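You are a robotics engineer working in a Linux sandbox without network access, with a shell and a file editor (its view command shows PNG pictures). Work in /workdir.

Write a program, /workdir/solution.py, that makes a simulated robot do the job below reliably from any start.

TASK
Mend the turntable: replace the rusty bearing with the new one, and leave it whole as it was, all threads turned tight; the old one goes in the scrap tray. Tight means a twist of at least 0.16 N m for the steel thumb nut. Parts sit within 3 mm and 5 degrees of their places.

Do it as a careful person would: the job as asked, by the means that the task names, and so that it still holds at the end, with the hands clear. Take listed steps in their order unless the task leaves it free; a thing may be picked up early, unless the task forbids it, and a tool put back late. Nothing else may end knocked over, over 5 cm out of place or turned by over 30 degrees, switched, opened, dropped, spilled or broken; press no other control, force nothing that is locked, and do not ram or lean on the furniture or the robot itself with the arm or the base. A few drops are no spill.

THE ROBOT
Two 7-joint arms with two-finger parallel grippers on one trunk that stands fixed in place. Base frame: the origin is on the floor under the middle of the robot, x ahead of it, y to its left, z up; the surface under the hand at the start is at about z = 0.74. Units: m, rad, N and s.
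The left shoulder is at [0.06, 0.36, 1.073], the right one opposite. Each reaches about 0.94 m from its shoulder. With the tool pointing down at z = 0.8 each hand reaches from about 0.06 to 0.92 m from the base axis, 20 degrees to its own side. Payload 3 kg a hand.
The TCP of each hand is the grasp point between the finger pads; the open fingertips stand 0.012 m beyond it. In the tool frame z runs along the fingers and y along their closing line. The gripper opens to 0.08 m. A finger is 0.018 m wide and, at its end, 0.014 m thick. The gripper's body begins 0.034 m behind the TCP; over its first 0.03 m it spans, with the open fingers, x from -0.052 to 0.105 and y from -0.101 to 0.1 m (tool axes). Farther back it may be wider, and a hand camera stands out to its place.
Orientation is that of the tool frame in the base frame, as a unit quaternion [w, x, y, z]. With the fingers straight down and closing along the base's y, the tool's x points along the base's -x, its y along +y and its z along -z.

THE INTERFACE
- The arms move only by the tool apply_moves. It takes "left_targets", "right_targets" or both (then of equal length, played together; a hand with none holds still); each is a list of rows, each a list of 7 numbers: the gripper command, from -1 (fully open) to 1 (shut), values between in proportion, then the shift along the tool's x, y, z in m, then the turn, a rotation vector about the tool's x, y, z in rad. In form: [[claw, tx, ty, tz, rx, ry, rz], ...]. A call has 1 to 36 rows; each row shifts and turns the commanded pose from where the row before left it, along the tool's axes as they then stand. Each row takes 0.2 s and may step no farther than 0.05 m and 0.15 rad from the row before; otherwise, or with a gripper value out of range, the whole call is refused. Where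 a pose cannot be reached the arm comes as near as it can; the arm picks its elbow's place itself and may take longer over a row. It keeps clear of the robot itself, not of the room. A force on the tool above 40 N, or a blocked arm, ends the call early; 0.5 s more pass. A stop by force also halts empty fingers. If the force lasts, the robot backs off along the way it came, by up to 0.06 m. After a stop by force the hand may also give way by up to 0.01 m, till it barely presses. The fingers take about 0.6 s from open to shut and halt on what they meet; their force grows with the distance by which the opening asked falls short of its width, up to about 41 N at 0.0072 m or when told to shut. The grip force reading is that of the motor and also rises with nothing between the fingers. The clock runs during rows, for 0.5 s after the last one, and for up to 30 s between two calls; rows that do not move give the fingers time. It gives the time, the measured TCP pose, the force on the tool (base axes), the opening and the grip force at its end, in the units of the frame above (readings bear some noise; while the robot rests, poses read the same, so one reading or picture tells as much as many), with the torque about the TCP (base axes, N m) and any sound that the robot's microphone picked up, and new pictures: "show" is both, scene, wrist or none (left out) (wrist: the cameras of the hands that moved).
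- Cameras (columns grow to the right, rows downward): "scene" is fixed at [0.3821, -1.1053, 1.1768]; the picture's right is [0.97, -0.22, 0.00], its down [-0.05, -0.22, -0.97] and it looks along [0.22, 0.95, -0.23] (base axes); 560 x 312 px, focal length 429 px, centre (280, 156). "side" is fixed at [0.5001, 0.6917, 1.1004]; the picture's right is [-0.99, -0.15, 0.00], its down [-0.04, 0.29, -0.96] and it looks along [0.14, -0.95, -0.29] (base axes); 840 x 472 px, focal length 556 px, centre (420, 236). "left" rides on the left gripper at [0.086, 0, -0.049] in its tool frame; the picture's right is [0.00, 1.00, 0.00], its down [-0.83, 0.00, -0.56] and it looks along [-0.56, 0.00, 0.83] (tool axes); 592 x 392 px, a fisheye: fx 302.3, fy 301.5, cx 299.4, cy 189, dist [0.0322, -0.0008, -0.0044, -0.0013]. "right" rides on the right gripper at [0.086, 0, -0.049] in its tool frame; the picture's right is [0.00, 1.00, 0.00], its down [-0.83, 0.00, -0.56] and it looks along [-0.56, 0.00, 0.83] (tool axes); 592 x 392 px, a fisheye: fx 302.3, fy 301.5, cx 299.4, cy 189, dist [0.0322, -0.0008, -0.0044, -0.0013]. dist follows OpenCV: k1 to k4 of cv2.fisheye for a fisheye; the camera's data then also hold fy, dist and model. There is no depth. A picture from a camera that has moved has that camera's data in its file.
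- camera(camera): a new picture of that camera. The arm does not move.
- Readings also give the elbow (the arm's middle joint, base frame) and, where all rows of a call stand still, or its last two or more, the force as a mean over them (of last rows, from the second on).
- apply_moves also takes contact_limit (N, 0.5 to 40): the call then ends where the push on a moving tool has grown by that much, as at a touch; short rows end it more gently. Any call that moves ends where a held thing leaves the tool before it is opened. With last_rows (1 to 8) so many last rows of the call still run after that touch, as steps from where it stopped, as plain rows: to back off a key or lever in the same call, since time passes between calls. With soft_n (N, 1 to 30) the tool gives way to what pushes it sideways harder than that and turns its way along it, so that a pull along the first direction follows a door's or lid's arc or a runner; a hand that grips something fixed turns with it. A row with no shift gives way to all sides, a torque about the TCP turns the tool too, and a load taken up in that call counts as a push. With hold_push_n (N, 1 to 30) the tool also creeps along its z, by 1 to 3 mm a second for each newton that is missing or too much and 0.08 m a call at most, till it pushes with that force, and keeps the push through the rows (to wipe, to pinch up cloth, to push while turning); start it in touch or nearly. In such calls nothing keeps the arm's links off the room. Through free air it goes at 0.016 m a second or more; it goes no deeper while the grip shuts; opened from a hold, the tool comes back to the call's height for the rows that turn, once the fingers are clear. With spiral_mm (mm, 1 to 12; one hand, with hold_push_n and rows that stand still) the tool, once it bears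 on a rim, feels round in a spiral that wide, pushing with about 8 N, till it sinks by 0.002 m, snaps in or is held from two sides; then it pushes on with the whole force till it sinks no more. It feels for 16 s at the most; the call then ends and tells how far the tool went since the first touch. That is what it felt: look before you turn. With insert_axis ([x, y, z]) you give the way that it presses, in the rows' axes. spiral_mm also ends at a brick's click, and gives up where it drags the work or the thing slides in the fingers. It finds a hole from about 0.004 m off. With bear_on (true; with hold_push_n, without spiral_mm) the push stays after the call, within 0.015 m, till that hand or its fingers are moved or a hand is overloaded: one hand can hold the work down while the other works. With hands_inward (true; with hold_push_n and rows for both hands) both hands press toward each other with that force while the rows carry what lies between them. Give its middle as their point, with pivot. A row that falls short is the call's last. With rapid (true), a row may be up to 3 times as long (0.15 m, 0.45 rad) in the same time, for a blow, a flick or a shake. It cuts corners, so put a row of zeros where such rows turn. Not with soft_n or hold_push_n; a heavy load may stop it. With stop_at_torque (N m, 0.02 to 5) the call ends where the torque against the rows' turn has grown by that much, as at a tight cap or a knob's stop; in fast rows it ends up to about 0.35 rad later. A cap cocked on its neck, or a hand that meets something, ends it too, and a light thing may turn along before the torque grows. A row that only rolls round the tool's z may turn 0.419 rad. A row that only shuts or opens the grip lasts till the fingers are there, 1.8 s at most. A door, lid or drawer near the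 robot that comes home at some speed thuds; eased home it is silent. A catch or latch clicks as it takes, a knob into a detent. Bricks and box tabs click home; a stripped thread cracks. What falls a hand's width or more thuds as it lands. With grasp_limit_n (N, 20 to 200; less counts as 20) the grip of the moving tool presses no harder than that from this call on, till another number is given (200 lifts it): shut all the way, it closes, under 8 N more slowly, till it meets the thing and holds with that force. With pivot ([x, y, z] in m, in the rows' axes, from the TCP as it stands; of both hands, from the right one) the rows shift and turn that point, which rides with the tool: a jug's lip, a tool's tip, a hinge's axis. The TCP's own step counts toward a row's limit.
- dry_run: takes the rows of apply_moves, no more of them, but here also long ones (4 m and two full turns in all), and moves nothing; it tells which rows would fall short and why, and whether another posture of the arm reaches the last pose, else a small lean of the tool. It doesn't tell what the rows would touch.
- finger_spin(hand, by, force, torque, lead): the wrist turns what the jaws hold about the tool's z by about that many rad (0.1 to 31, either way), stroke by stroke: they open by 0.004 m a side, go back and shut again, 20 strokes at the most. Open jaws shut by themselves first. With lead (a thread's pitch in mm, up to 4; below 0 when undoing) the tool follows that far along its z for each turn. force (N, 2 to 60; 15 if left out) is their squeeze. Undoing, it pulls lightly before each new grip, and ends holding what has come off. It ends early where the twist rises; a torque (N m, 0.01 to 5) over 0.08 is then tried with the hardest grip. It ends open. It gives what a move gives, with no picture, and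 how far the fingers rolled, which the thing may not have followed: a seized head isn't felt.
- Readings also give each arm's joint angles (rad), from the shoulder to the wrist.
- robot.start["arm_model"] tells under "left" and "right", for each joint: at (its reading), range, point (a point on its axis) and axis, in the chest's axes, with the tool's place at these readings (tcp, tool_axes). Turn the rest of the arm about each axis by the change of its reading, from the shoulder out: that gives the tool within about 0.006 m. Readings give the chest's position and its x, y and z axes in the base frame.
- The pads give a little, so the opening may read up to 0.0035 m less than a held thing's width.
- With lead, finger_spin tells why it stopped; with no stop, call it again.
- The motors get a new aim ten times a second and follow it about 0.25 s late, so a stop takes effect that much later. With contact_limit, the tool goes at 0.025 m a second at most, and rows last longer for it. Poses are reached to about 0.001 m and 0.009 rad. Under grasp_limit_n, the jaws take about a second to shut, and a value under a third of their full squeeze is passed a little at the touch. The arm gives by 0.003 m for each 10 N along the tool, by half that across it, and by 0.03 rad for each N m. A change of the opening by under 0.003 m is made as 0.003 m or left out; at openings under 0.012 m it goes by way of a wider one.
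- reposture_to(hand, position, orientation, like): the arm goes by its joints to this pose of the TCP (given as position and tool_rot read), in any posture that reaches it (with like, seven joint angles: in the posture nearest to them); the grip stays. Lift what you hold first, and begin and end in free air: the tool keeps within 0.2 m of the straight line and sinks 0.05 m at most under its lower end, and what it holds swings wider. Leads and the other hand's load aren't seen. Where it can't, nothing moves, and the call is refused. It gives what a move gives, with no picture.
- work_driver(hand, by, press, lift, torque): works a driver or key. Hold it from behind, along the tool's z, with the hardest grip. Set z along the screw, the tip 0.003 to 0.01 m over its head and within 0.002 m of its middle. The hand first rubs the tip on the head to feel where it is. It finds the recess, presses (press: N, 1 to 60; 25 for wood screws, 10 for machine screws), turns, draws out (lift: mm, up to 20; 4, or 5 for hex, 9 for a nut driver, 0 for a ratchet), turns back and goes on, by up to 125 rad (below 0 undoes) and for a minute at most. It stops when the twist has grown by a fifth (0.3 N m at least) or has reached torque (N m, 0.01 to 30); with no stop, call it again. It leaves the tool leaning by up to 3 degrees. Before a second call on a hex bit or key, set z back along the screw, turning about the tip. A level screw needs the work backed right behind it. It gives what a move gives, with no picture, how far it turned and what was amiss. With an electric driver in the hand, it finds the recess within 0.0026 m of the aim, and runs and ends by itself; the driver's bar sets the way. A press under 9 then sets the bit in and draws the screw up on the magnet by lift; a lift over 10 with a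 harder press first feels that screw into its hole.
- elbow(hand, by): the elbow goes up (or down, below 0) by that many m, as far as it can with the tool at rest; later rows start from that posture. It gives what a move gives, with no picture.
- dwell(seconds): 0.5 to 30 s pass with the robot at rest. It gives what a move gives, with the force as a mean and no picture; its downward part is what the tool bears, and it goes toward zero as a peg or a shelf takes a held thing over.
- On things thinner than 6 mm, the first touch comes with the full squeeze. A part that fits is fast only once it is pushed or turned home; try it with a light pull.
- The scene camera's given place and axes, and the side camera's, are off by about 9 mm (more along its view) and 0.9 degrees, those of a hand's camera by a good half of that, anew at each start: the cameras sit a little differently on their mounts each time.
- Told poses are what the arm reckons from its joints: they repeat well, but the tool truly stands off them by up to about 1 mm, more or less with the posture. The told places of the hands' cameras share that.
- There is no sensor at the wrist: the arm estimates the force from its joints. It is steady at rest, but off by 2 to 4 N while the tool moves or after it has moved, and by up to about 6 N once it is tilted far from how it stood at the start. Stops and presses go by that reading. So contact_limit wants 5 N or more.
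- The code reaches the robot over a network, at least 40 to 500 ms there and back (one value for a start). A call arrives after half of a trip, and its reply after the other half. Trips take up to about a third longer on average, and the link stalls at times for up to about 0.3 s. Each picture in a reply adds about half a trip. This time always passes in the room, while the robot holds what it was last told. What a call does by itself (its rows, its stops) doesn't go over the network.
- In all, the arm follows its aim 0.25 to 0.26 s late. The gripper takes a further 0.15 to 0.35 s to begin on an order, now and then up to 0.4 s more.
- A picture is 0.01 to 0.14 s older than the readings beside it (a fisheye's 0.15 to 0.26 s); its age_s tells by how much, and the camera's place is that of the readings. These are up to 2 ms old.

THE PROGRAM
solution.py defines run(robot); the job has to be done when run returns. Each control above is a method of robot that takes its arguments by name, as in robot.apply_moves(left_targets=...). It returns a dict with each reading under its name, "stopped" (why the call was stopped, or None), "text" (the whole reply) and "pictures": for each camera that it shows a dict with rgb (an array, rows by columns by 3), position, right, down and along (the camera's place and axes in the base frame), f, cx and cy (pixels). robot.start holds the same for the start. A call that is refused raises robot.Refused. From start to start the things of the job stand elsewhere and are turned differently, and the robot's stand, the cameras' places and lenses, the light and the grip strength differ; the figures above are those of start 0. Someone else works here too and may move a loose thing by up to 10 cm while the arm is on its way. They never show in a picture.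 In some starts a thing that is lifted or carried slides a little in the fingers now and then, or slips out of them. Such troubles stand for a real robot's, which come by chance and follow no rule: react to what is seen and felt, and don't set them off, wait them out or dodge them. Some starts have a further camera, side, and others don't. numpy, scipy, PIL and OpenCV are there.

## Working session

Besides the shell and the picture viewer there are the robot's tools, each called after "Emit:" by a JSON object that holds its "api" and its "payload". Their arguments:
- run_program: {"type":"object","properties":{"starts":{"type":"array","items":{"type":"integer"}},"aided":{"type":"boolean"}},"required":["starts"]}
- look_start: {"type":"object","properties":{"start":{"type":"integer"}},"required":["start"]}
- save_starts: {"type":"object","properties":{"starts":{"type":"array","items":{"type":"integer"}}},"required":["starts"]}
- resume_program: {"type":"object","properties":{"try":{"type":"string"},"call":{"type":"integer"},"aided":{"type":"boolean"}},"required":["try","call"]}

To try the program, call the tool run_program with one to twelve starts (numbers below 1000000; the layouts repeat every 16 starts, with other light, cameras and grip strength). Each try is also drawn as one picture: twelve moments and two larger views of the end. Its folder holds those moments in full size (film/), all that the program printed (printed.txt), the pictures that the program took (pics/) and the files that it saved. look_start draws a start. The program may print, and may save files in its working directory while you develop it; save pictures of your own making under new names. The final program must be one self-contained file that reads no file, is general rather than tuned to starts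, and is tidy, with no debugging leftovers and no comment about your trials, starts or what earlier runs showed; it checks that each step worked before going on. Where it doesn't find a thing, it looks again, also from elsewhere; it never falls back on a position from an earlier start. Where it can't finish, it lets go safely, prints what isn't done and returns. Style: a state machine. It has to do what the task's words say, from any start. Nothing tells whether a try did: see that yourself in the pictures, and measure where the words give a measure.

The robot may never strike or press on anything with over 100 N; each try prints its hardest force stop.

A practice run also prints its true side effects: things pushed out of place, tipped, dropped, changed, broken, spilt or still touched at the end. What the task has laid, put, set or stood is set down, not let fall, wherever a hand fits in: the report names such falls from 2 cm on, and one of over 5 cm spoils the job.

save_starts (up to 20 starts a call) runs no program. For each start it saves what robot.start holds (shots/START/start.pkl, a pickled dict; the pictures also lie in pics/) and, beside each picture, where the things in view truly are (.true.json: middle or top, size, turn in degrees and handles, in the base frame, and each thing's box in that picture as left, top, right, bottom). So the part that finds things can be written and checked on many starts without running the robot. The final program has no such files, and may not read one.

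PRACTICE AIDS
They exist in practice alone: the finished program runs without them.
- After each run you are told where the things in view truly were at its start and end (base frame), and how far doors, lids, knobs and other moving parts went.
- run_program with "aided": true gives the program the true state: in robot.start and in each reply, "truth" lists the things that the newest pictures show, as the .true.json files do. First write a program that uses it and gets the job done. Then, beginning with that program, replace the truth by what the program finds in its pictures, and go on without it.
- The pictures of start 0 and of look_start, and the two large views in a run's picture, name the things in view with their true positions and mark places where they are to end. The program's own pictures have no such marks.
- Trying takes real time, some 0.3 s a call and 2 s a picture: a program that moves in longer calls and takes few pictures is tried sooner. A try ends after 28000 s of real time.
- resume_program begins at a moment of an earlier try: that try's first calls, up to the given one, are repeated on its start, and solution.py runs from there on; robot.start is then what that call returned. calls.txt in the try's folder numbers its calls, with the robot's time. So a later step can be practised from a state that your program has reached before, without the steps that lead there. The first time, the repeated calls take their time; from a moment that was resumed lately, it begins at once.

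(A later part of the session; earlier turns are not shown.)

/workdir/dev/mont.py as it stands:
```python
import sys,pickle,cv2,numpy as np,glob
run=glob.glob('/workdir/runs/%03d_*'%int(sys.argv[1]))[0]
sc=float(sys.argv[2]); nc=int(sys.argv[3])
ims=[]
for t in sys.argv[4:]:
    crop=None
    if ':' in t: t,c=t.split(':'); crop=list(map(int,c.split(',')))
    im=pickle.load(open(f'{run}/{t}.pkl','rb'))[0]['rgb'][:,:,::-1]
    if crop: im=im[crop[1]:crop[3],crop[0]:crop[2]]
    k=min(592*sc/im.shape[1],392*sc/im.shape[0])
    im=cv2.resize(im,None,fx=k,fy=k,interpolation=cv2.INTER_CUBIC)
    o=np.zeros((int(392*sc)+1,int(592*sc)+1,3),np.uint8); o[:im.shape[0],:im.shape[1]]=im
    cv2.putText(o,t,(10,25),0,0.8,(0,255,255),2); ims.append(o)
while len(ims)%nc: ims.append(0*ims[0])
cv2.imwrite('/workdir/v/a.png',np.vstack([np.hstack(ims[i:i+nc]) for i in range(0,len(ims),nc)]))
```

Emit:
{"api": "run_program", "payload": {"starts": [300,301,302,303,304,305,306,307,308,309,310,311], "aided": false}}

```text
start 300: the program ran to its end; ended at 739 s after 433 calls; force stops 0; side effects: none; picture: runs/037_start300/film.png
truly, at the start (base frame, m): turntable base middle [0.701, 0.004, 0.802], turned -73.0 degrees; new bearing middle [0.7, 0.158, 0.75], turned -69.0 degrees; black index disc middle [0.701, 0.004, 0.791], turned -73.0 degrees; brass sleeve middle [0.701, 0.004, 0.807], turned -73.0 degrees; white platter middle [0.701, 0.004, 0.822], turned -73.0 degrees; blue collar middle [0.701, 0.004, 0.833], turned -73.0 degrees; steel thumb nut middle [0.701, 0.004, 0.847], turned -73.0 degrees; red dust cap middle [0.701, 0.004, 0.863], turned -73.0 degrees; rusty bearing middle [0.701, 0.004, 0.778], turned -73.0 degrees; turn scrap top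 [0.661, -0.146, 0.744], turned -116.0 degrees; folded teal t-shirt middle [0.605, -0.364, 0.771], turned -89.0 degrees; cube care case middle [0.63, 0.4, 0.752], turned -90.0 degrees; folded teal t-shirt middle [0.615, -0.36, 0.75], turned -91.0 degrees; scrap tray middle [0.661, -0.146, 0.748], turned -116.0 degrees; spares tray middle [0.7, 0.158, 0.748], turned -69.0 degrees; trophy middle [0.765, -0.29, 0.766], turned -90.0 degrees
truly, at the end (base frame, m): turntable base middle [0.701, 0.004, 0.802], turned -73.0 degrees; new bearing middle [0.701, 0.004, 0.778], turned 40.0 degrees; black index disc middle [0.7, 0.004, 0.791], turned -74.0 degrees; brass sleeve middle [0.7, 0.003, 0.807], turned -81.0 degrees; white platter middle [0.7, 0.003, 0.822], turned -74.0 degrees; blue collar middle [0.7, 0.004, 0.833], turned -73.0 degrees; steel thumb nut middle [0.701, 0.004, 0.847], turned 175.0 degrees; red dust cap middle [0.701, 0.004, 0.863], turned 4.0 degrees; rusty bearing middle [0.662, -0.146, 0.75], turned -99.0 degrees; turn scrap top [0.661, -0.146, 0.744], turned -116.0 degrees; blue dropper cap middle [0.502, 0.55, 0.751], turned -90.0 degrees; red oil dropper middle [0.553, 0.55, 0.771], turned -90.0 degrees; yellow tension key middle [0.605, 0.55, 0.763], turned -90.0 degrees; folded teal t-shirt middle [0.605, -0.364, 0.771], turned -89.0 degrees; cube care case middle [0.63, 0.4, 0.752], turned -90.0 degrees
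Setback in 'park': the held part slipped out of the fingers
Looking for the red dust cap.
Looking for the red dust cap.
Looking for the red dust cap.
Looking for the red dust cap.
Setback in 'fetch': the held part slipped out of the fingers
Looking for the white platter.
The nut has taken 0.39 N m and is down tight.
The turntable is mended.

start 301: the program ran to its end; ended at 575 s after 347 calls; force stops 0; side effects: none; picture: runs/037_start301/film.png
truly, at the start (base frame, m): turntable base middle [0.767, -0.048, 0.802], turned -67.0 degrees; new bearing middle [0.656, 0.195, 0.75], turned -75.0 degrees; black index disc middle [0.767, -0.048, 0.791], turned -67.0 degrees; brass sleeve middle [0.767, -0.048, 0.807], turned -67.0 degrees; white platter middle [0.767, -0.048, 0.822], turned -67.0 degrees; blue collar middle [0.767, -0.048, 0.833], turned -67.0 degrees; steel thumb nut middle [0.767, -0.048, 0.847], turned -67.0 degrees; red dust cap middle [0.767, -0.048, 0.863], turned -67.0 degrees; rusty bearing middle [0.767, -0.048, 0.778], turned -67.0 degrees; turn scrap top [0.616, -0.14, 0.744], turned -111.0 degrees; trophy middle [0.665, -0.29, 0.766], turned -90.0 degrees; spares tray middle [0.656, 0.195, 0.748], turned -75.0 degrees; folded teal t-shirt middle [0.505, -0.365, 0.771], turned -89.0 degrees; medal middle [0.735, -0.29, 0.749], turned -86.0 degrees; folded teal t-shirt middle [0.515, -0.361, 0.75], turned -91.0 degrees; gift box middle [0.715, -0.4, 0.76], turned -90.0 degrees
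truly, at the end (base frame, m): turntable base middle [0.767, -0.048, 0.802], turned -67.0 degrees; new bearing middle [0.767, -0.048, 0.778], turned 145.0 degrees; black index disc middle [0.767, -0.048, 0.791], turned -66.0 degrees; brass sleeve middle [0.767, -0.048, 0.807], turned -58.0 degrees; white platter middle [0.767, -0.048, 0.822], turned -67.0 degrees; blue collar middle [0.767, -0.048, 0.833], turned -67.0 degrees; steel thumb nut middle [0.767, -0.048, 0.847], turned -171.0 degrees; red dust cap middle [0.767, -0.048, 0.863], turned -66.0 degrees; rusty bearing middle [0.616, -0.141, 0.75], turned -68.0 degrees; turn scrap top [0.616, -0.14, 0.744], turned -111.0 degrees; red oil dropper middle [0.453, 0.55, 0.771], turned -90.0 degrees; blue dropper cap middle [0.402, 0.55, 0.751], turned -90.0 degrees; yellow tension key middle [0.505, 0.55, 0.763], turned -90.0 degrees; folded teal t-shirt middle [0.505, -0.365, 0.771], turned -89.0 degrees; cube care case middle [0.53, 0.4, 0.752], turned -90.0 degrees; green tin lid middle [0.563, 0.55, 0.745], turned -90.0 degrees
The nut has taken 0.45 N m and is down tight.
The turntable is mended.

start 302: the program ran to its end; ended at 788 s after 407 calls; force stops 0; side effects: none; picture: runs/037_start302/film.png
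truly, at the start (base frame, m): turntable base middle [0.788, -0.017, 0.802], turned -75.0 degrees; new bearing middle [0.769, 0.139, 0.75], turned -115.0 degrees; black index disc middle [0.788, -0.017, 0.791], turned -75.0 degrees; brass sleeve middle [0.788, -0.017, 0.807], turned -75.0 degrees; white platter middle [0.788, -0.017, 0.822], turned -75.0 degrees; blue collar middle [0.788, -0.017, 0.833], turned -75.0 degrees; steel thumb nut middle [0.788, -0.017, 0.847], turned -75.0 degrees; red dust cap middle [0.788, -0.017, 0.863], turned -75.0 degrees; rusty bearing middle [0.788, -0.017, 0.778], turned -75.0 degrees; turn scrap top [0.706, -0.187, 0.744], turned -103.0 degrees; scrap tray middle [0.706, -0.187, 0.748], turned -103.0 degrees; folded teal t-shirt middle [0.655, -0.414, 0.771], turned -89.0 degrees; folded teal t-shirt middle [0.665, -0.41, 0.75], turned -91.0 degrees; trophy middle [0.815, -0.34, 0.766], turned -90.0 degrees; cube care case middle [0.68, 0.35, 0.752], turned -90.0 degrees; spares tray middle [0.769, 0.139, 0.748], turned -115.0 degrees
truly, at the end (base frame, m): turntable base middle [0.788, -0.017, 0.802], turned -75.0 degrees; new bearing middle [0.789, -0.017, 0.778], turned -153.0 degrees; black index disc middle [0.789, -0.017, 0.791], turned -78.0 degrees; brass sleeve middle [0.789, -0.017, 0.807], turned -74.0 degrees; white platter middle [0.789, -0.017, 0.822], turned -76.0 degrees; blue collar middle [0.789, -0.017, 0.833], turned -76.0 degrees; steel thumb nut middle [0.788, -0.017, 0.847], turned 147.0 degrees; red dust cap middle [0.788, -0.017, 0.863], turned -76.0 degrees; rusty bearing middle [0.706, -0.187, 0.75], turned -85.0 degrees; turn scrap top [0.706, -0.187, 0.744], turned -103.0 degrees; blue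 dropper cap middle [0.552, 0.5, 0.751], turned -90.0 degrees; red oil dropper middle [0.603, 0.5, 0.771], turned -90.0 degrees; yellow tension key middle [0.655, 0.5, 0.763], turned -90.0 degrees; folded teal t-shirt middle [0.655, -0.414, 0.771], turned -89.0 degrees
The nut has taken 0.50 N m and is down tight.
The turntable is mended.

start 303: the program ran to its end; ended at 639 s after 359 calls; force stops 0; side effects: none; picture: runs/037_start303/film.png
truly, at the start (base frame, m): turntable base middle [0.736, 0.056, 0.802], turned -117.0 degrees; new bearing middle [0.685, 0.195, 0.75], turned -90.0 degrees; black index disc middle [0.736, 0.056, 0.791], turned -117.0 degrees; brass sleeve middle [0.736, 0.056, 0.807], turned -117.0 degrees; white platter middle [0.736, 0.056, 0.822], turned -117.0 degrees; blue collar middle [0.736, 0.056, 0.833], turned -117.0 degrees; steel thumb nut middle [0.736, 0.056, 0.847], turned -117.0 degrees; red dust cap middle [0.736, 0.056, 0.863], turned -117.0 degrees; rusty bearing middle [0.736, 0.056, 0.778], turned -117.0 degrees; turn scrap top [0.701, -0.14, 0.744], turned -105.0 degrees; folded teal t-shirt middle [0.555, -0.365, 0.771], turned -89.0 degrees; trophy middle [0.715, -0.29, 0.766], turned -90.0 degrees; folded teal t-shirt middle [0.565, -0.361, 0.75], turned -91.0 degrees; spares tray middle [0.685, 0.195, 0.748], turned -90.0 degrees; cube care case middle [0.58, 0.4, 0.752], turned -90.0 degrees; scrap tray middle [0.701, -0.14, 0.748], turned -105.0 degrees
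truly, at the end (base frame, m): turntable base middle [0.736, 0.056, 0.802], turned -117.0 degrees; new bearing middle [0.736, 0.056, 0.778], turned -99.0 degrees; black index disc middle [0.736, 0.056, 0.791], turned -135.0 degrees; brass sleeve middle [0.735, 0.056, 0.807], turned -123.0 degrees; white platter middle [0.736, 0.056, 0.822], turned -118.0 degrees; blue collar middle [0.736, 0.056, 0.833], turned -108.0 degrees; steel thumb nut middle [0.736, 0.056, 0.847], turned 139.0 degrees; red dust cap middle [0.736, 0.056, 0.863], turned -118.0 degrees; rusty bearing middle [0.702, -0.14, 0.75], turned -145.0 degrees; turn scrap top [0.701, -0.14, 0.744], turned -105.0 degrees; red oil dropper middle [0.503, 0.55, 0.771], turned -90.0 degrees; blue dropper cap middle [0.452, 0.55, 0.751], turned -90.0 degrees; yellow tension key middle [0.555, 0.55, 0.763], turned -90.0 degrees; folded teal t-shirt middle [0.555, -0.365, 0.771], turned -89.0 degrees; cube care case middle [0.58, 0.4, 0.752], turned -90.0 degrees; folded teal t-shirt middle [0.565, -0.361, 0.75], turned -91.0 degrees
The nut has taken 0.34 N m and is down tight.
The turntable is mended.

start 304: the program ran to its end; ended at 784 s after 468 calls; force stops 0; side effects: none; picture: runs/037_start304/film.png
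truly, at the start (base frame, m): turntable base middle [0.719, -0.003, 0.802], turned -146.0 degrees; new bearing middle [0.629, 0.206, 0.75], turned -61.0 degrees; black index disc middle [0.719, -0.003, 0.791], turned -146.0 degrees; brass sleeve middle [0.719, -0.003, 0.807], turned -146.0 degrees; white platter middle [0.719, -0.003, 0.822], turned -146.0 degrees; blue collar middle [0.719, -0.003, 0.833], turned -146.0 degrees; steel thumb nut middle [0.719, -0.003, 0.847], turned -146.0 degrees; red dust cap middle [0.719, -0.003, 0.863], turned -146.0 degrees; rusty bearing middle [0.719, -0.003, 0.778], turned -146.0 degrees; turn scrap top [0.705, -0.151, 0.744], turned -73.0 degrees; spares tray middle [0.629, 0.206, 0.748], turned -61.0 degrees; folded teal t-shirt middle [0.555, -0.364, 0.771], turned -89.0 degrees; folded teal t-shirt middle [0.565, -0.36, 0.75], turned -91.0 degrees; trophy middle [0.715, -0.29, 0.766], turned -90.0 degrees; cube care case middle [0.58, 0.4, 0.752], turned -90.0 degrees; gift box middle [0.765, -0.4, 0.76], turned -90.0 degrees
truly, at the end (base frame, m): turntable base middle [0.72, -0.003, 0.802], turned -146.0 degrees; new bearing middle [0.72, -0.004, 0.778], turned -74.0 degrees; black index disc middle [0.72, -0.003, 0.791], turned -145.0 degrees; brass sleeve middle [0.719, -0.003, 0.807], turned -34.0 degrees; white platter middle [0.72, -0.003, 0.822], turned -54.0 degrees; blue collar middle [0.72, -0.003, 0.833], turned -144.0 degrees; steel thumb nut middle [0.72, -0.003, 0.847], turned 122.0 degrees; red dust cap middle [0.72, -0.003, 0.863], turned -142.0 degrees; rusty bearing middle [0.706, -0.152, 0.75], turned -170.0 degrees; turn scrap top [0.706, -0.151, 0.744], turned -73.0 degrees; red oil dropper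 middle [0.503, 0.55, 0.771], turned -90.0 degrees; blue dropper cap middle [0.452, 0.55, 0.751], turned -90.0 degrees; yellow tension key middle [0.555, 0.55, 0.763], turned -90.0 degrees; folded teal t-shirt middle [0.555, -0.364, 0.771], turned -89.0 degrees; cube care case middle [0.58, 0.4, 0.752], turned -90.0 degrees; green tin lid middle [0.613, 0.55, 0.745], turned -90.0 degrees
Setback in 'take_off': the held part slipped out of the fingers
Setback in 'fetch': the held part slipped out of the fingers
Looking for the brass sleeve.
Looking for the brass sleeve.
Looking for the brass sleeve.
Setback in 'fit': the white platter is not clear in the fingers
Looking for the white platter.
Setback in 'rescue': the fingers did not close on the white platter
Looking for the white platter.
The nut has taken 0.41 N m and is down tight.
The turntable is mended.

start 305: the program ran to its end; ended at 610 s after 363 calls; force stops 0; side effects: none; picture: runs/037_start305/film.png
truly, at the start (base frame, m): turntable base middle [0.626, -0.014, 0.802], turned -114.0 degrees; new bearing middle [0.655, 0.157, 0.75], turned -112.0 degrees; black index disc middle [0.626, -0.014, 0.791], turned -114.0 degrees; brass sleeve middle [0.626, -0.014, 0.807], turned -114.0 degrees; white platter middle [0.626, -0.014, 0.822], turned -114.0 degrees; blue collar middle [0.626, -0.014, 0.833], turned -114.0 degrees; steel thumb nut middle [0.626, -0.014, 0.847], turned -114.0 degrees; red dust cap middle [0.626, -0.014, 0.863], turned -114.0 degrees; rusty bearing middle [0.626, -0.014, 0.778], turned -114.0 degrees; turn scrap top [0.676, -0.212, 0.744], turned -53.0 degrees; spares tray middle [0.655, 0.157, 0.748], turned -112.0 degrees; cube care case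 middle [0.58, 0.35, 0.752], turned -90.0 degrees; folded teal t-shirt middle [0.555, -0.415, 0.771], turned -89.0 degrees; folded teal t-shirt middle [0.565, -0.411, 0.75], turned -91.0 degrees; scrap tray middle [0.676, -0.212, 0.748], turned -53.0 degrees; trophy middle [0.715, -0.34, 0.766], turned -90.0 degrees
truly, at the end (base frame, m): turntable base middle [0.626, -0.013, 0.802], turned -114.0 degrees; new bearing middle [0.627, -0.014, 0.778], turned -149.0 degrees; black index disc middle [0.627, -0.013, 0.791], turned -112.0 degrees; brass sleeve middle [0.627, -0.013, 0.807], turned -113.0 degrees; white platter middle [0.627, -0.013, 0.822], turned -113.0 degrees; blue collar middle [0.627, -0.013, 0.833], turned -113.0 degrees; steel thumb nut middle [0.626, -0.013, 0.847], turned 137.0 degrees; red dust cap middle [0.626, -0.013, 0.863], turned -112.0 degrees; rusty bearing middle [0.677, -0.212, 0.75], turned -131.0 degrees; turn scrap top [0.676, -0.212, 0.744], turned -53.0 degrees; red oil dropper middle [0.503, 0.5, 0.771], turned -90.0 degrees; blue dropper cap middle [0.452, 0.5, 0.751], turned -90.0 degrees; yellow tension key middle [0.555, 0.5, 0.763], turned -90.0 degrees; folded teal t-shirt middle [0.555, -0.415, 0.771], turned -89.0 degrees; folded teal t-shirt middle [0.565, -0.411, 0.75], turned -91.0 degrees; green tin lid middle [0.613, 0.5, 0.745], turned -90.0 degrees
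The nut has taken 0.52 N m and is down tight.
The turntable is mended.

start 306: the program ran to its end; ended at 588 s after 343 calls; force stops 0; side effects: none; picture: runs/037_start306/film.png
truly, at the start (base frame, m): turntable base middle [0.738, 0.047, 0.802], turned -84.0 degrees; new bearing middle [0.713, 0.243, 0.75], turned -113.0 degrees; black index disc middle [0.738, 0.047, 0.791], turned -84.0 degrees; brass sleeve middle [0.738, 0.047, 0.807], turned -84.0 degrees; white platter middle [0.738, 0.047, 0.822], turned -84.0 degrees; blue collar middle [0.738, 0.047, 0.833], turned -84.0 degrees; steel thumb nut middle [0.738, 0.047, 0.847], turned -84.0 degrees; red dust cap middle [0.738, 0.047, 0.863], turned -84.0 degrees; rusty bearing middle [0.738, 0.047, 0.778], turned -84.0 degrees; turn scrap top [0.671, -0.107, 0.744], turned -117.0 degrees; folded teal t-shirt middle [0.605, -0.315, 0.771], turned -89.0 degrees; spares tray middle [0.713, 0.243, 0.748], turned -113.0 degrees; cube care case middle [0.63, 0.45, 0.752], turned -90.0 degrees; folded teal t-shirt middle [0.615, -0.311, 0.75], turned -91.0 degrees; scrap tray middle [0.671, -0.107, 0.748], turned -117.0 degrees; trophy middle [0.765, -0.24, 0.766], turned -90.0 degrees
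truly, at the end (base frame, m): turntable base middle [0.737, 0.047, 0.802], turned -84.0 degrees; new bearing middle [0.738, 0.047, 0.778], turned -127.0 degrees; black index disc middle [0.738, 0.048, 0.791], turned -84.0 degrees; brass sleeve middle [0.738, 0.047, 0.807], turned -79.0 degrees; white platter middle [0.738, 0.047, 0.822], turned -85.0 degrees; blue collar middle [0.738, 0.047, 0.833], turned -85.0 degrees; steel thumb nut middle [0.737, 0.047, 0.847], turned -179.0 degrees; red dust cap middle [0.737, 0.047, 0.863], turned -83.0 degrees; rusty bearing middle [0.671, -0.107, 0.75], turned -126.0 degrees; turn scrap top [0.671, -0.107, 0.744], turned -117.0 degrees; blue dropper cap middle [0.502, 0.6, 0.751], turned -90.0 degrees; red oil dropper middle [0.553, 0.6, 0.771], turned -90.0 degrees; yellow tension key middle [0.605, 0.6, 0.763], turned -90.0 degrees; cube care case middle [0.63, 0.45, 0.752], turned -90.0 degrees
The nut has taken 0.40 N m and is down tight.
The turntable is mended.

start 307: the program ran to its end; ended at 553 s after 341 calls; force stops 0; side effects: none; picture: runs/037_start307/film.png
truly, at the start (base frame, m): turntable base middle [0.588, 0.1, 0.802], turned -112.0 degrees; new bearing middle [0.634, 0.263, 0.75], turned -125.0 degrees; black index disc middle [0.588, 0.1, 0.791], turned -112.0 degrees; brass sleeve middle [0.588, 0.1, 0.807], turned -112.0 degrees; white platter middle [0.588, 0.1, 0.822], turned -112.0 degrees; blue collar middle [0.588, 0.1, 0.833], turned -112.0 degrees; steel thumb nut middle [0.588, 0.1, 0.847], turned -112.0 degrees; red dust cap middle [0.588, 0.1, 0.863], turned -112.0 degrees; rusty bearing middle [0.588, 0.1, 0.778], turned -112.0 degrees; turn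 scrap top [0.662, -0.065, 0.744], turned -101.0 degrees; trophy middle [0.665, -0.19, 0.766], turned -90.0 degrees; spares tray middle [0.634, 0.263, 0.748], turned -125.0 degrees; medal middle [0.735, -0.19, 0.749], turned -86.0 degrees; gift box middle [0.715, -0.3, 0.76], turned -90.0 degrees; scrap tray middle [0.662, -0.065, 0.748], turned -101.0 degrees; folded teal t-shirt middle [0.505, -0.264, 0.771], turned -89.0 degrees
truly, at the end (base frame, m): turntable base middle [0.588, 0.1, 0.802], turned -112.0 degrees; new bearing middle [0.588, 0.1, 0.778], turned -141.0 degrees; black index disc middle [0.588, 0.1, 0.791], turned -111.0 degrees; brass sleeve middle [0.588, 0.1, 0.807], turned -125.0 degrees; white platter middle [0.588, 0.1, 0.822], turned -110.0 degrees; blue collar middle [0.588, 0.1, 0.833], turned -109.0 degrees; steel thumb nut middle [0.588, 0.1, 0.847], turned 150.0 degrees; red dust cap middle [0.588, 0.1, 0.863], turned -111.0 degrees; rusty bearing middle [0.662, -0.066, 0.75], turned -149.0 degrees; turn scrap top [0.662, -0.066, 0.744], turned -101.0 degrees; red oil dropper middle [0.453, 0.65, 0.771], turned -90.0 degrees; cube care case middle [0.53, 0.5, 0.752], turned -90.0 degrees; blue dropper cap middle [0.402, 0.65, 0.751], turned -90.0 degrees; yellow tension key middle [0.505, 0.65, 0.763], turned -90.0 degrees; green tin lid middle [0.563, 0.65, 0.745], turned -90.0 degrees; big cube core middle [0.57, -0.695, 0.779], turned -90.0 degrees
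Setback in 'park': the held part slipped out of the fingers
Looking for the brass sleeve.
The nut has taken 0.39 N m and is down tight.
The turntable is mended.

start 308: the program ran to its end; ended at 549 s after 341 calls; force stops 0; side effects: none; picture: runs/037_start308/film.png
truly, at the start (base frame, m): turntable base middle [0.756, 0.064, 0.802], turned -93.0 degrees; new bearing middle [0.708, 0.249, 0.75], turned -109.0 degrees; black index disc middle [0.756, 0.064, 0.791], turned -93.0 degrees; brass sleeve middle [0.756, 0.064, 0.807], turned -93.0 degrees; white platter middle [0.756, 0.064, 0.822], turned -93.0 degrees; blue collar middle [0.756, 0.064, 0.833], turned -93.0 degrees; steel thumb nut middle [0.756, 0.064, 0.847], turned -93.0 degrees; red dust cap middle [0.756, 0.064, 0.863], turned -93.0 degrees; rusty bearing middle [0.756, 0.064, 0.778], turned -93.0 degrees; turn scrap top [0.758, -0.09, 0.744], turned -88.0 degrees; folded teal t-shirt middle [0.655, -0.314, 0.771], turned -89.0 degrees; folded teal t-shirt middle [0.665, -0.31, 0.75], turned -91.0 degrees; trophy middle [0.815, -0.24, 0.766], turned -90.0 degrees; scrap tray middle [0.758, -0.09, 0.748], turned -88.0 degrees; spares tray middle [0.708, 0.249, 0.748], turned -109.0 degrees; cube care case middle [0.68, 0.45, 0.752], turned -90.0 degrees
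truly, at the end (base frame, m): turntable base middle [0.757, 0.064, 0.802], turned -93.0 degrees; new bearing middle [0.757, 0.064, 0.778], turned -123.0 degrees; black index disc middle [0.757, 0.064, 0.791], turned -93.0 degrees; brass sleeve middle [0.757, 0.064, 0.807], turned -92.0 degrees; white platter middle [0.757, 0.064, 0.822], turned -94.0 degrees; blue collar middle [0.757, 0.064, 0.833], turned -94.0 degrees; steel thumb nut middle [0.757, 0.064, 0.847], turned 153.0 degrees; red dust cap middle [0.757, 0.064, 0.863], turned -93.0 degrees; rusty bearing middle [0.758, -0.091, 0.75], turned -117.0 degrees; turn scrap top [0.759, -0.09, 0.744], turned -88.0 degrees; red oil dropper middle [0.603, 0.6, 0.771], turned -90.0 degrees
The nut has taken 0.34 N m and is down tight.
The turntable is mended.

start 309: the program ran to its end; ended at 686 s after 378 calls; force stops 0; side effects: none; picture: runs/037_start309/film.png
truly, at the start (base frame, m): turntable base middle [0.62, -0.016, 0.802], turned -46.0 degrees; new bearing middle [0.681, 0.151, 0.75], turned -110.0 degrees; black index disc middle [0.62, -0.016, 0.791], turned -46.0 degrees; brass sleeve middle [0.62, -0.016, 0.807], turned -46.0 degrees; white platter middle [0.62, -0.016, 0.822], turned -46.0 degrees; blue collar middle [0.62, -0.016, 0.833], turned -46.0 degrees; steel thumb nut middle [0.62, -0.016, 0.847], turned -46.0 degrees; red dust cap middle [0.62, -0.016, 0.863], turned -46.0 degrees; rusty bearing middle [0.62, -0.016, 0.778], turned -46.0 degrees; turn scrap top [0.658, -0.178, 0.744], turned -75.0 degrees; folded teal t-shirt middle [0.505, -0.415, 0.771], turned -89.0 degrees; trophy middle [0.665, -0.34, 0.766], turned -90.0 degrees; folded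 teal t-shirt middle [0.515, -0.411, 0.75], turned -91.0 degrees; spares tray middle [0.681, 0.151, 0.748], turned -110.0 degrees; medal middle [0.735, -0.34, 0.749], turned -86.0 degrees; gift box middle [0.715, -0.45, 0.76], turned -90.0 degrees
truly, at the end (base frame, m): turntable base middle [0.62, -0.016, 0.802], turned -46.0 degrees; new bearing middle [0.62, -0.015, 0.778], turned -132.0 degrees; black index disc middle [0.62, -0.016, 0.791], turned -43.0 degrees; brass sleeve middle [0.62, -0.016, 0.807], turned -96.0 degrees; white platter middle [0.62, -0.016, 0.822], turned -37.0 degrees; blue collar middle [0.62, -0.016, 0.833], turned -44.0 degrees; steel thumb nut middle [0.62, -0.016, 0.847], turned -164.0 degrees; red dust cap middle [0.62, -0.016, 0.863], turned -47.0 degrees; rusty bearing middle [0.661, -0.18, 0.75], turned -59.0 degrees; turn scrap top [0.661, -0.178, 0.744], turned -74.0 degrees; red oil dropper middle [0.453, 0.5, 0.771], turned -90.0 degrees; blue dropper cap middle [0.402, 0.5, 0.751], turned -90.0 degrees; yellow tension key middle [0.505, 0.5, 0.763], turned -90.0 degrees; folded teal t-shirt middle [0.505, -0.415, 0.771], turned -89.0 degrees; folded teal t-shirt middle [0.515, -0.411, 0.75], turned -91.0 degrees; green tin lid middle [0.563, 0.5, 0.745], turned -90.0 degrees
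Setback in 'fetch': the held part slipped out of the fingers
Looking for the brass sleeve.
The nut has taken 0.41 N m and is down tight.
The turntable is mended.

start 310: the program ran to its end; ended at 676 s after 350 calls; force stops 0; side effects: none; picture: runs/037_start310/film.png
truly, at the start (base frame, m): turntable base middle [0.633, 0.053, 0.802], turned -49.0 degrees; new bearing middle [0.661, 0.266, 0.75], turned -127.0 degrees; black index disc middle [0.633, 0.053, 0.791], turned -49.0 degrees; brass sleeve middle [0.633, 0.053, 0.807], turned -49.0 degrees; white platter middle [0.633, 0.053, 0.822], turned -49.0 degrees; blue collar middle [0.633, 0.053, 0.833], turned -49.0 degrees; steel thumb nut middle [0.633, 0.053, 0.847], turned -49.0 degrees; red dust cap middle [0.633, 0.053, 0.863], turned -49.0 degrees; rusty bearing middle [0.633, 0.053, 0.778], turned -49.0 degrees; turn scrap top [0.712, -0.095, 0.744], turned -75.0 degrees; folded teal t-shirt middle [0.555, -0.314, 0.771], turned -89.0 degrees; folded teal t-shirt middle [0.565, -0.31, 0.75], turned -91.0 degrees; spares tray middle [0.661, 0.266, 0.748], turned -127.0 degrees; trophy middle [0.715, -0.24, 0.766], turned -90.0 degrees; scrap tray middle [0.712, -0.095, 0.748], turned -75.0 degrees; cube care case middle [0.58, 0.45, 0.752], turned -90.0 degrees
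truly, at the end (base frame, m): turntable base middle [0.633, 0.053, 0.802], turned -49.0 degrees; new bearing middle [0.633, 0.054, 0.778], turned -145.0 degrees; black index disc middle [0.633, 0.053, 0.791], turned 25.0 degrees; brass sleeve middle [0.633, 0.053, 0.807], turned -49.0 degrees; white platter middle [0.633, 0.053, 0.822], turned -62.0 degrees; blue collar middle [0.633, 0.053, 0.833], turned -49.0 degrees; steel thumb nut middle [0.633, 0.053, 0.847], turned -161.0 degrees; red dust cap middle [0.633, 0.053, 0.863], turned -46.0 degrees; rusty bearing middle [0.713, -0.095, 0.75], turned -84.0 degrees; turn scrap top [0.712, -0.096, 0.744], turned -75.0 degrees; yellow tension key middle [0.555, 0.6, 0.763], turned -90.0 degrees; cube care case middle [0.58, 0.45, 0.752], turned -90.0 degrees; folded teal t-shirt middle [0.555, -0.314, 0.771], turned -89.0 degrees; green tin lid middle [0.613, 0.6, 0.745], turned -90.0 degrees
The nut has taken 0.43 N m and is down tight.
The turntable is mended.

start 311: the program ran to its end; ended at 609 s after 358 calls; force stops 0; side effects: none; picture: runs/037_start311/film.png
truly, at the start (base frame, m): turntable base middle [0.599, 0.123, 0.802], turned -105.0 degrees; new bearing middle [0.65, 0.339, 0.75], turned -87.0 degrees; black index disc middle [0.599, 0.123, 0.791], turned -105.0 degrees; brass sleeve middle [0.599, 0.123, 0.807], turned -105.0 degrees; white platter middle [0.599, 0.123, 0.822], turned -105.0 degrees; blue collar middle [0.599, 0.123, 0.833], turned -105.0 degrees; steel thumb nut middle [0.599, 0.123, 0.847], turned -105.0 degrees; red dust cap middle [0.599, 0.123, 0.863], turned -105.0 degrees; rusty bearing middle [0.599, 0.123, 0.778], turned -105.0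 degrees; turn scrap top [0.671, -0.046, 0.744], turned -110.0 degrees; trophy middle [0.665, -0.19, 0.766], turned -90.0 degrees; cube care case middle [0.53, 0.5, 0.752], turned -90.0 degrees; folded teal t-shirt middle [0.505, -0.264, 0.771], turned -89.0 degrees; scrap tray middle [0.671, -0.046, 0.748], turned -110.0 degrees; spares tray middle [0.65, 0.339, 0.748], turned -87.0 degrees; folded teal t-shirt middle [0.515, -0.26, 0.75], turned -91.0 degrees
truly, at the end (base frame, m): turntable base middle [0.599, 0.123, 0.802], turned -105.0 degrees; new bearing middle [0.599, 0.123, 0.778], turned -108.0 degrees; black index disc middle [0.599, 0.123, 0.791], turned -104.0 degrees; brass sleeve middle [0.598, 0.123, 0.807], turned -106.0 degrees; white platter middle [0.598, 0.123, 0.822], turned -95.0 degrees; blue collar middle [0.598, 0.123, 0.833], turned -104.0 degrees; steel thumb nut middle [0.599, 0.123, 0.847], turned 152.0 degrees; red dust cap middle [0.599, 0.123, 0.863], turned -105.0 degrees; rusty bearing middle [0.671, -0.045, 0.75], turned -114.0 degrees; turn scrap top [0.671, -0.046, 0.744], turned -110.0 degrees; red oil dropper middle [0.453, 0.65, 0.771], turned -90.0 degrees; cube care case middle [0.53, 0.5, 0.752], turned -90.0 degrees; blue dropper cap middle [0.402, 0.65, 0.751], turned -90.0 degrees; yellow tension key middle [0.505, 0.65, 0.763], turned -90.0 degrees; green tin lid middle [0.563, 0.65, 0.745], turned -90.0 degrees; big cube core middle [0.57, -0.695, 0.779], turned -90.0 degrees
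Setback in 'fetch': the held part slipped out of the fingers
Looking for the white platter.
The nut has taken 0.36 N m and is down tight.
The turntable is mended.
```

View /workdir/runs/037_start304/film.png

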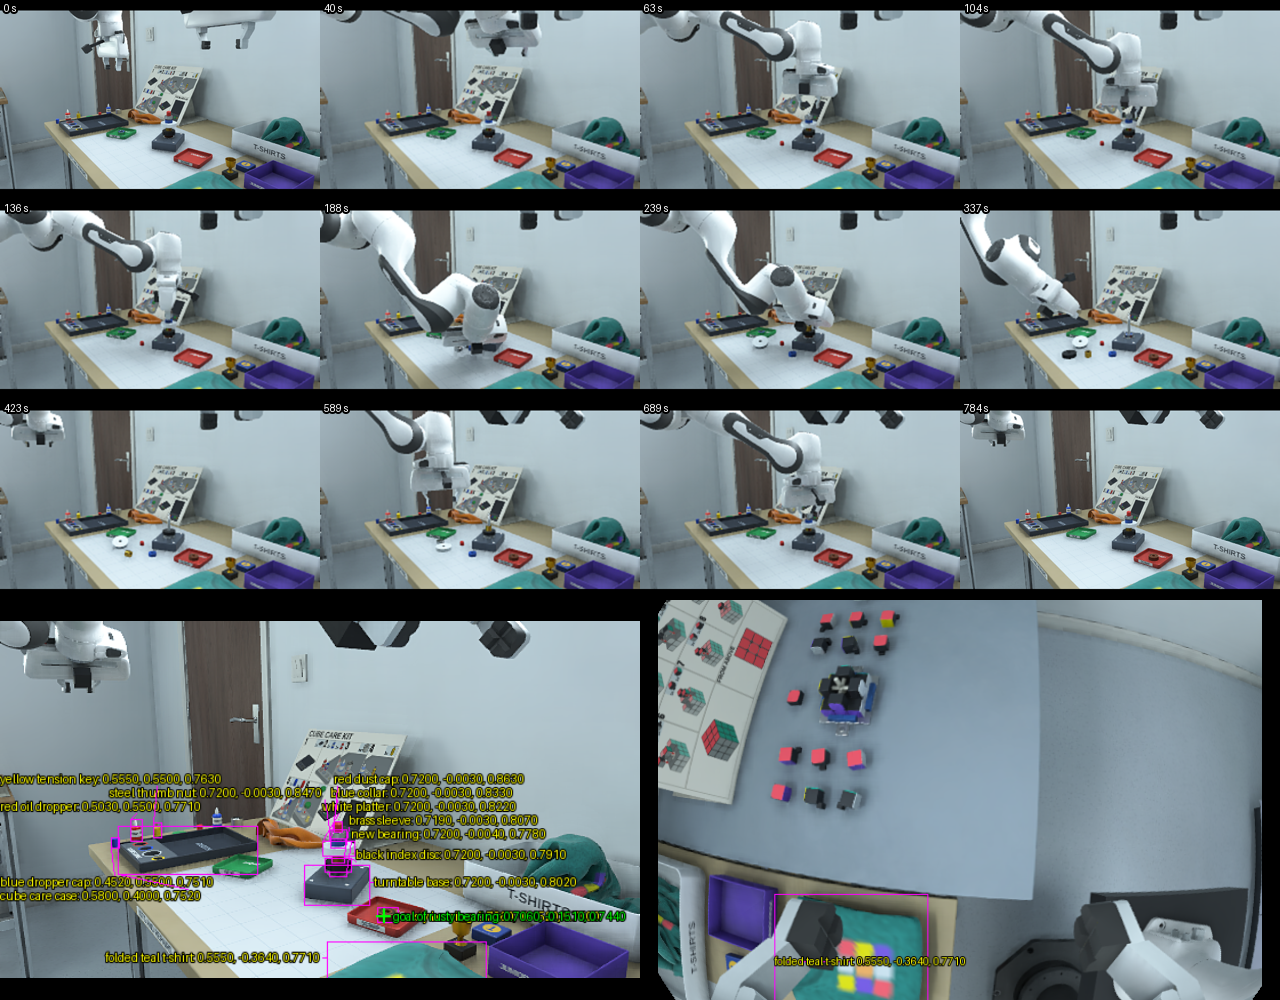

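```bash
cd /workdir && ls runs/037_start304 && ls runs/037_start304/pics | wc -l && cat /tmp/mont.py && head -5 runs/037_start304/calls.txt && cat runs/037_start304/printed.txt
```

```text
calls.txt
film
film.png
pics
printed.txt
solution.py
194
import sys,cv2,numpy as np,glob
run=sys.argv[1]; n=int(sys.argv[2]); sc=float(sys.argv[3]); ims=[]
for i in sys.argv[4:]:
    r=run
    if ':' in i: r,i=i.split(':')
    f=[f for f in glob.glob(f'/workdir/runs/{r}/pics/{int(i):03d}_*.png')][0]
    im=cv2.resize(cv2.imread(f),None,fx=sc,fy=sc,interpolation=cv2.INTER_AREA); cv2.putText(im,r[-3:]+' '+i,(5,18),0,0.6,(0,255,255),2); ims.append(im)
while len(ims)%n: ims.append(ims[0]*0)
cv2.imwrite('/workdir/v/a.png',np.vstack([np.hstack(ims[k:k+n]) for k in range(0,len(ims),n)]))
1 2.4 s apply_moves
2 3.1 s apply_moves
3 4.9 s apply_moves
4 7.3 s apply_moves
5 7.3 s camera
Setback in 'take_off': the held part slipped out of the fingers
Setback in 'fetch': the held part slipped out of the fingers
Looking for the brass sleeve.
Looking for the brass sleeve.
Looking for the brass sleeve.
Setback in 'fit': the white platter is not clear in the fingers
Looking for the white platter.
Setback in 'rescue': the fingers did not close on the white platter
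Looking for the white platter.
The nut has taken 0.41 N m and is down tight.
The turntable is mended.
```

```bash
cd /workdir && ls runs/037_start304/pics | grep png | tr '\n' ' '; echo; awk '$2>395 && $2<640 && $4=="camera"' runs/037_start304/calls.txt | tr '\n' ';'
```

```text
000_left.png 000_right.png 000_scene.png 000_side.png 006_left.png 008_left.png 011_left.png 013_left.png 016_left.png 018_left.png 022_left.png 025_left.png 027_left.png 030_left.png 032_left.png 045_left.png 048_left.png 051_left.png 053_left.png 110_left.png 122_left.png 125_left.png 137_left.png 140_left.png 154_left.png 157_left.png 166_left.png 168_left.png 180_left.png 183_left.png 194_left.png 197_left.png 204_left.png 211_left.png 214_left.png 216_left.png 223_left.png 231_left.png 234_left.png 236_left.png 242_left.png 249_left.png 251_left.png 253_left.png 260_left.png 262_left.png 265_left.png 267_left.png 281_left.png 283_left.png 285_left.png 287_left.png 293_right.png 295_right.png 297_right.png 299_right.png 301_right.png 317_right.png 319_right.png 321_right.png 323_right.png 326_left.png 328_left.png 335_left.png 341_left.png 343_left.png 345_left.png 351_left.png 361_left.png 363_left.png 365_left.png 367_left.png 381_left.png 383_left.png 385_left.png 387_left.png 392_left.png 394_left.png 402_left.png 408_left.png 410_left.png 413_left.png 419_left.png 425_left.png 427_left.png 429_left.png 431_left.png 437_left.png 444_left.png 446_left.png 448_left.png 450_left.png 500_left.png 502_left.png 509_left.png 516_left.png 518_left.png 
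242 408.0 s camera;244 410.5 s camera;246 412.7 s camera;248 414.8 s camera;253 430.8 s camera;255 433.7 s camera;257 435.9 s camera;259 439.6 s camera;261 443.3 s camera;275 472.7 s camera;277 475.1 s camera;279 477.6 s camera;281 479.6 s camera;284 491.6 s camera;286 493.6 s camera;292 501.2 s camera;298 509.9 s camera;300 512.3 s camera;302 514.7 s camera;308 522.7 s camera;317 535.1 s camera;319 537.9 s camera;321 540.2 s camera;323 542.3 s camera;336 574.1 s camera;338 576.7 s camera;340 579.2 s camera;342 581.3 s camera;346 592.2 s camera;348 594.5 s camera;356 608.0 s camera;362 616.0 s camera;364 618.2 s camera;366 620.5 s camera;372 628.7 s camera;378 635.9 s camera;380 638.1 s camera;
```

```bash
cd /workdir && python3 /tmp/mont.py 037_start304 4 0.55 236 242 249 253 265 285 321 335 341 343 345 351 361 363 367 381 385 387 392 394
```

```text
(no output)
```

View /workdir/v/a.png

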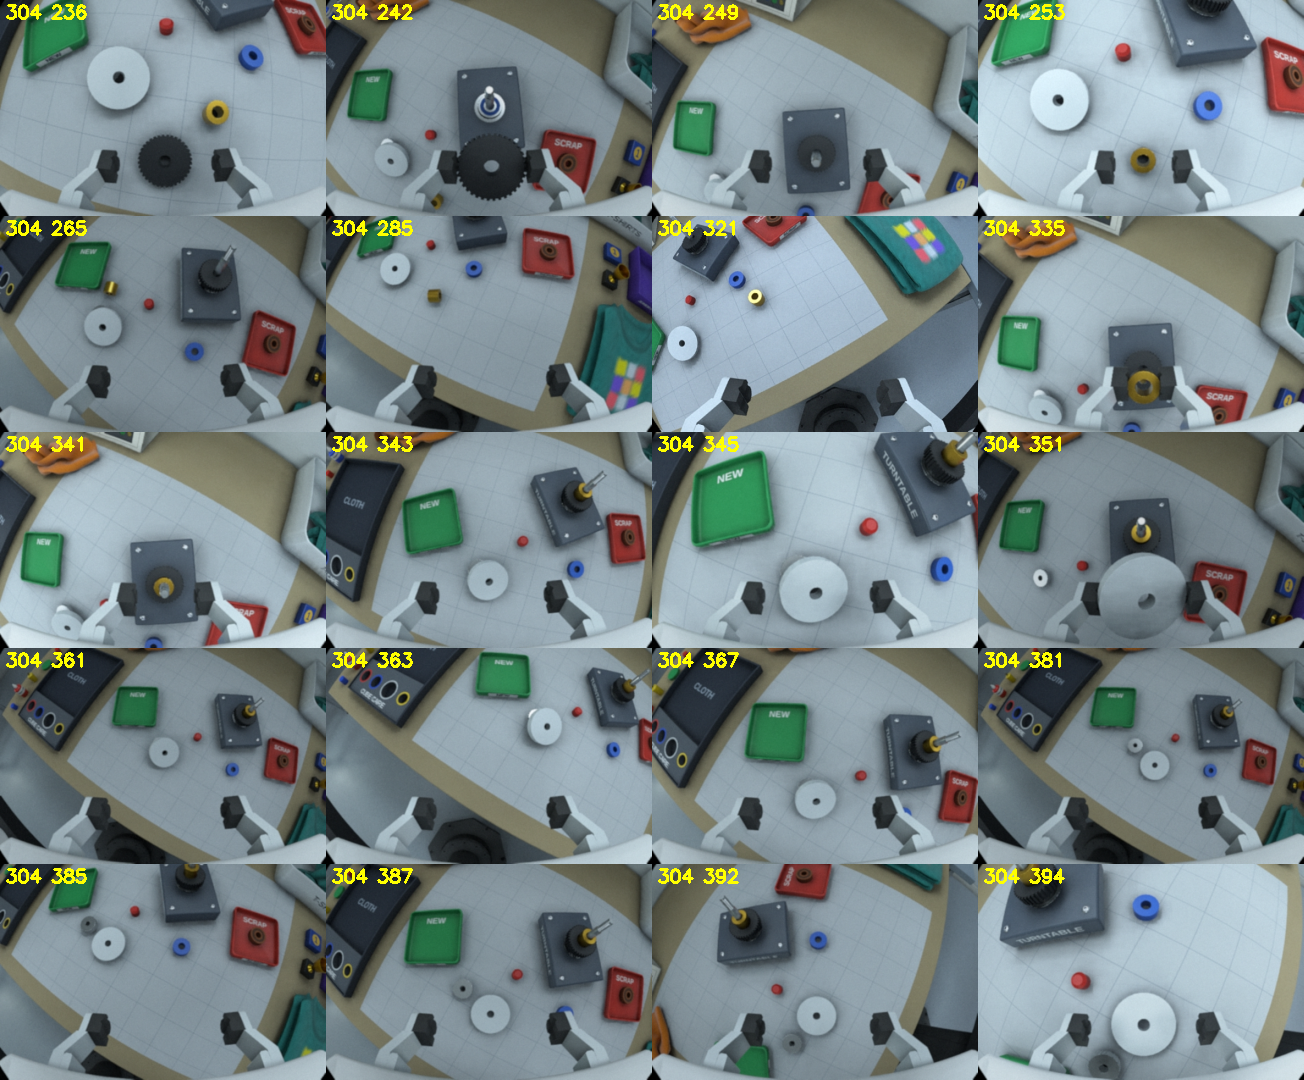

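```bash
cd /workdir && python3 /tmp/mont.py 037_start304 4 0.55 045 048 110 122 125 137 140 154 157 166 168 180 183 194 197 425 427 429 431 437
```

```text
(no output)
```

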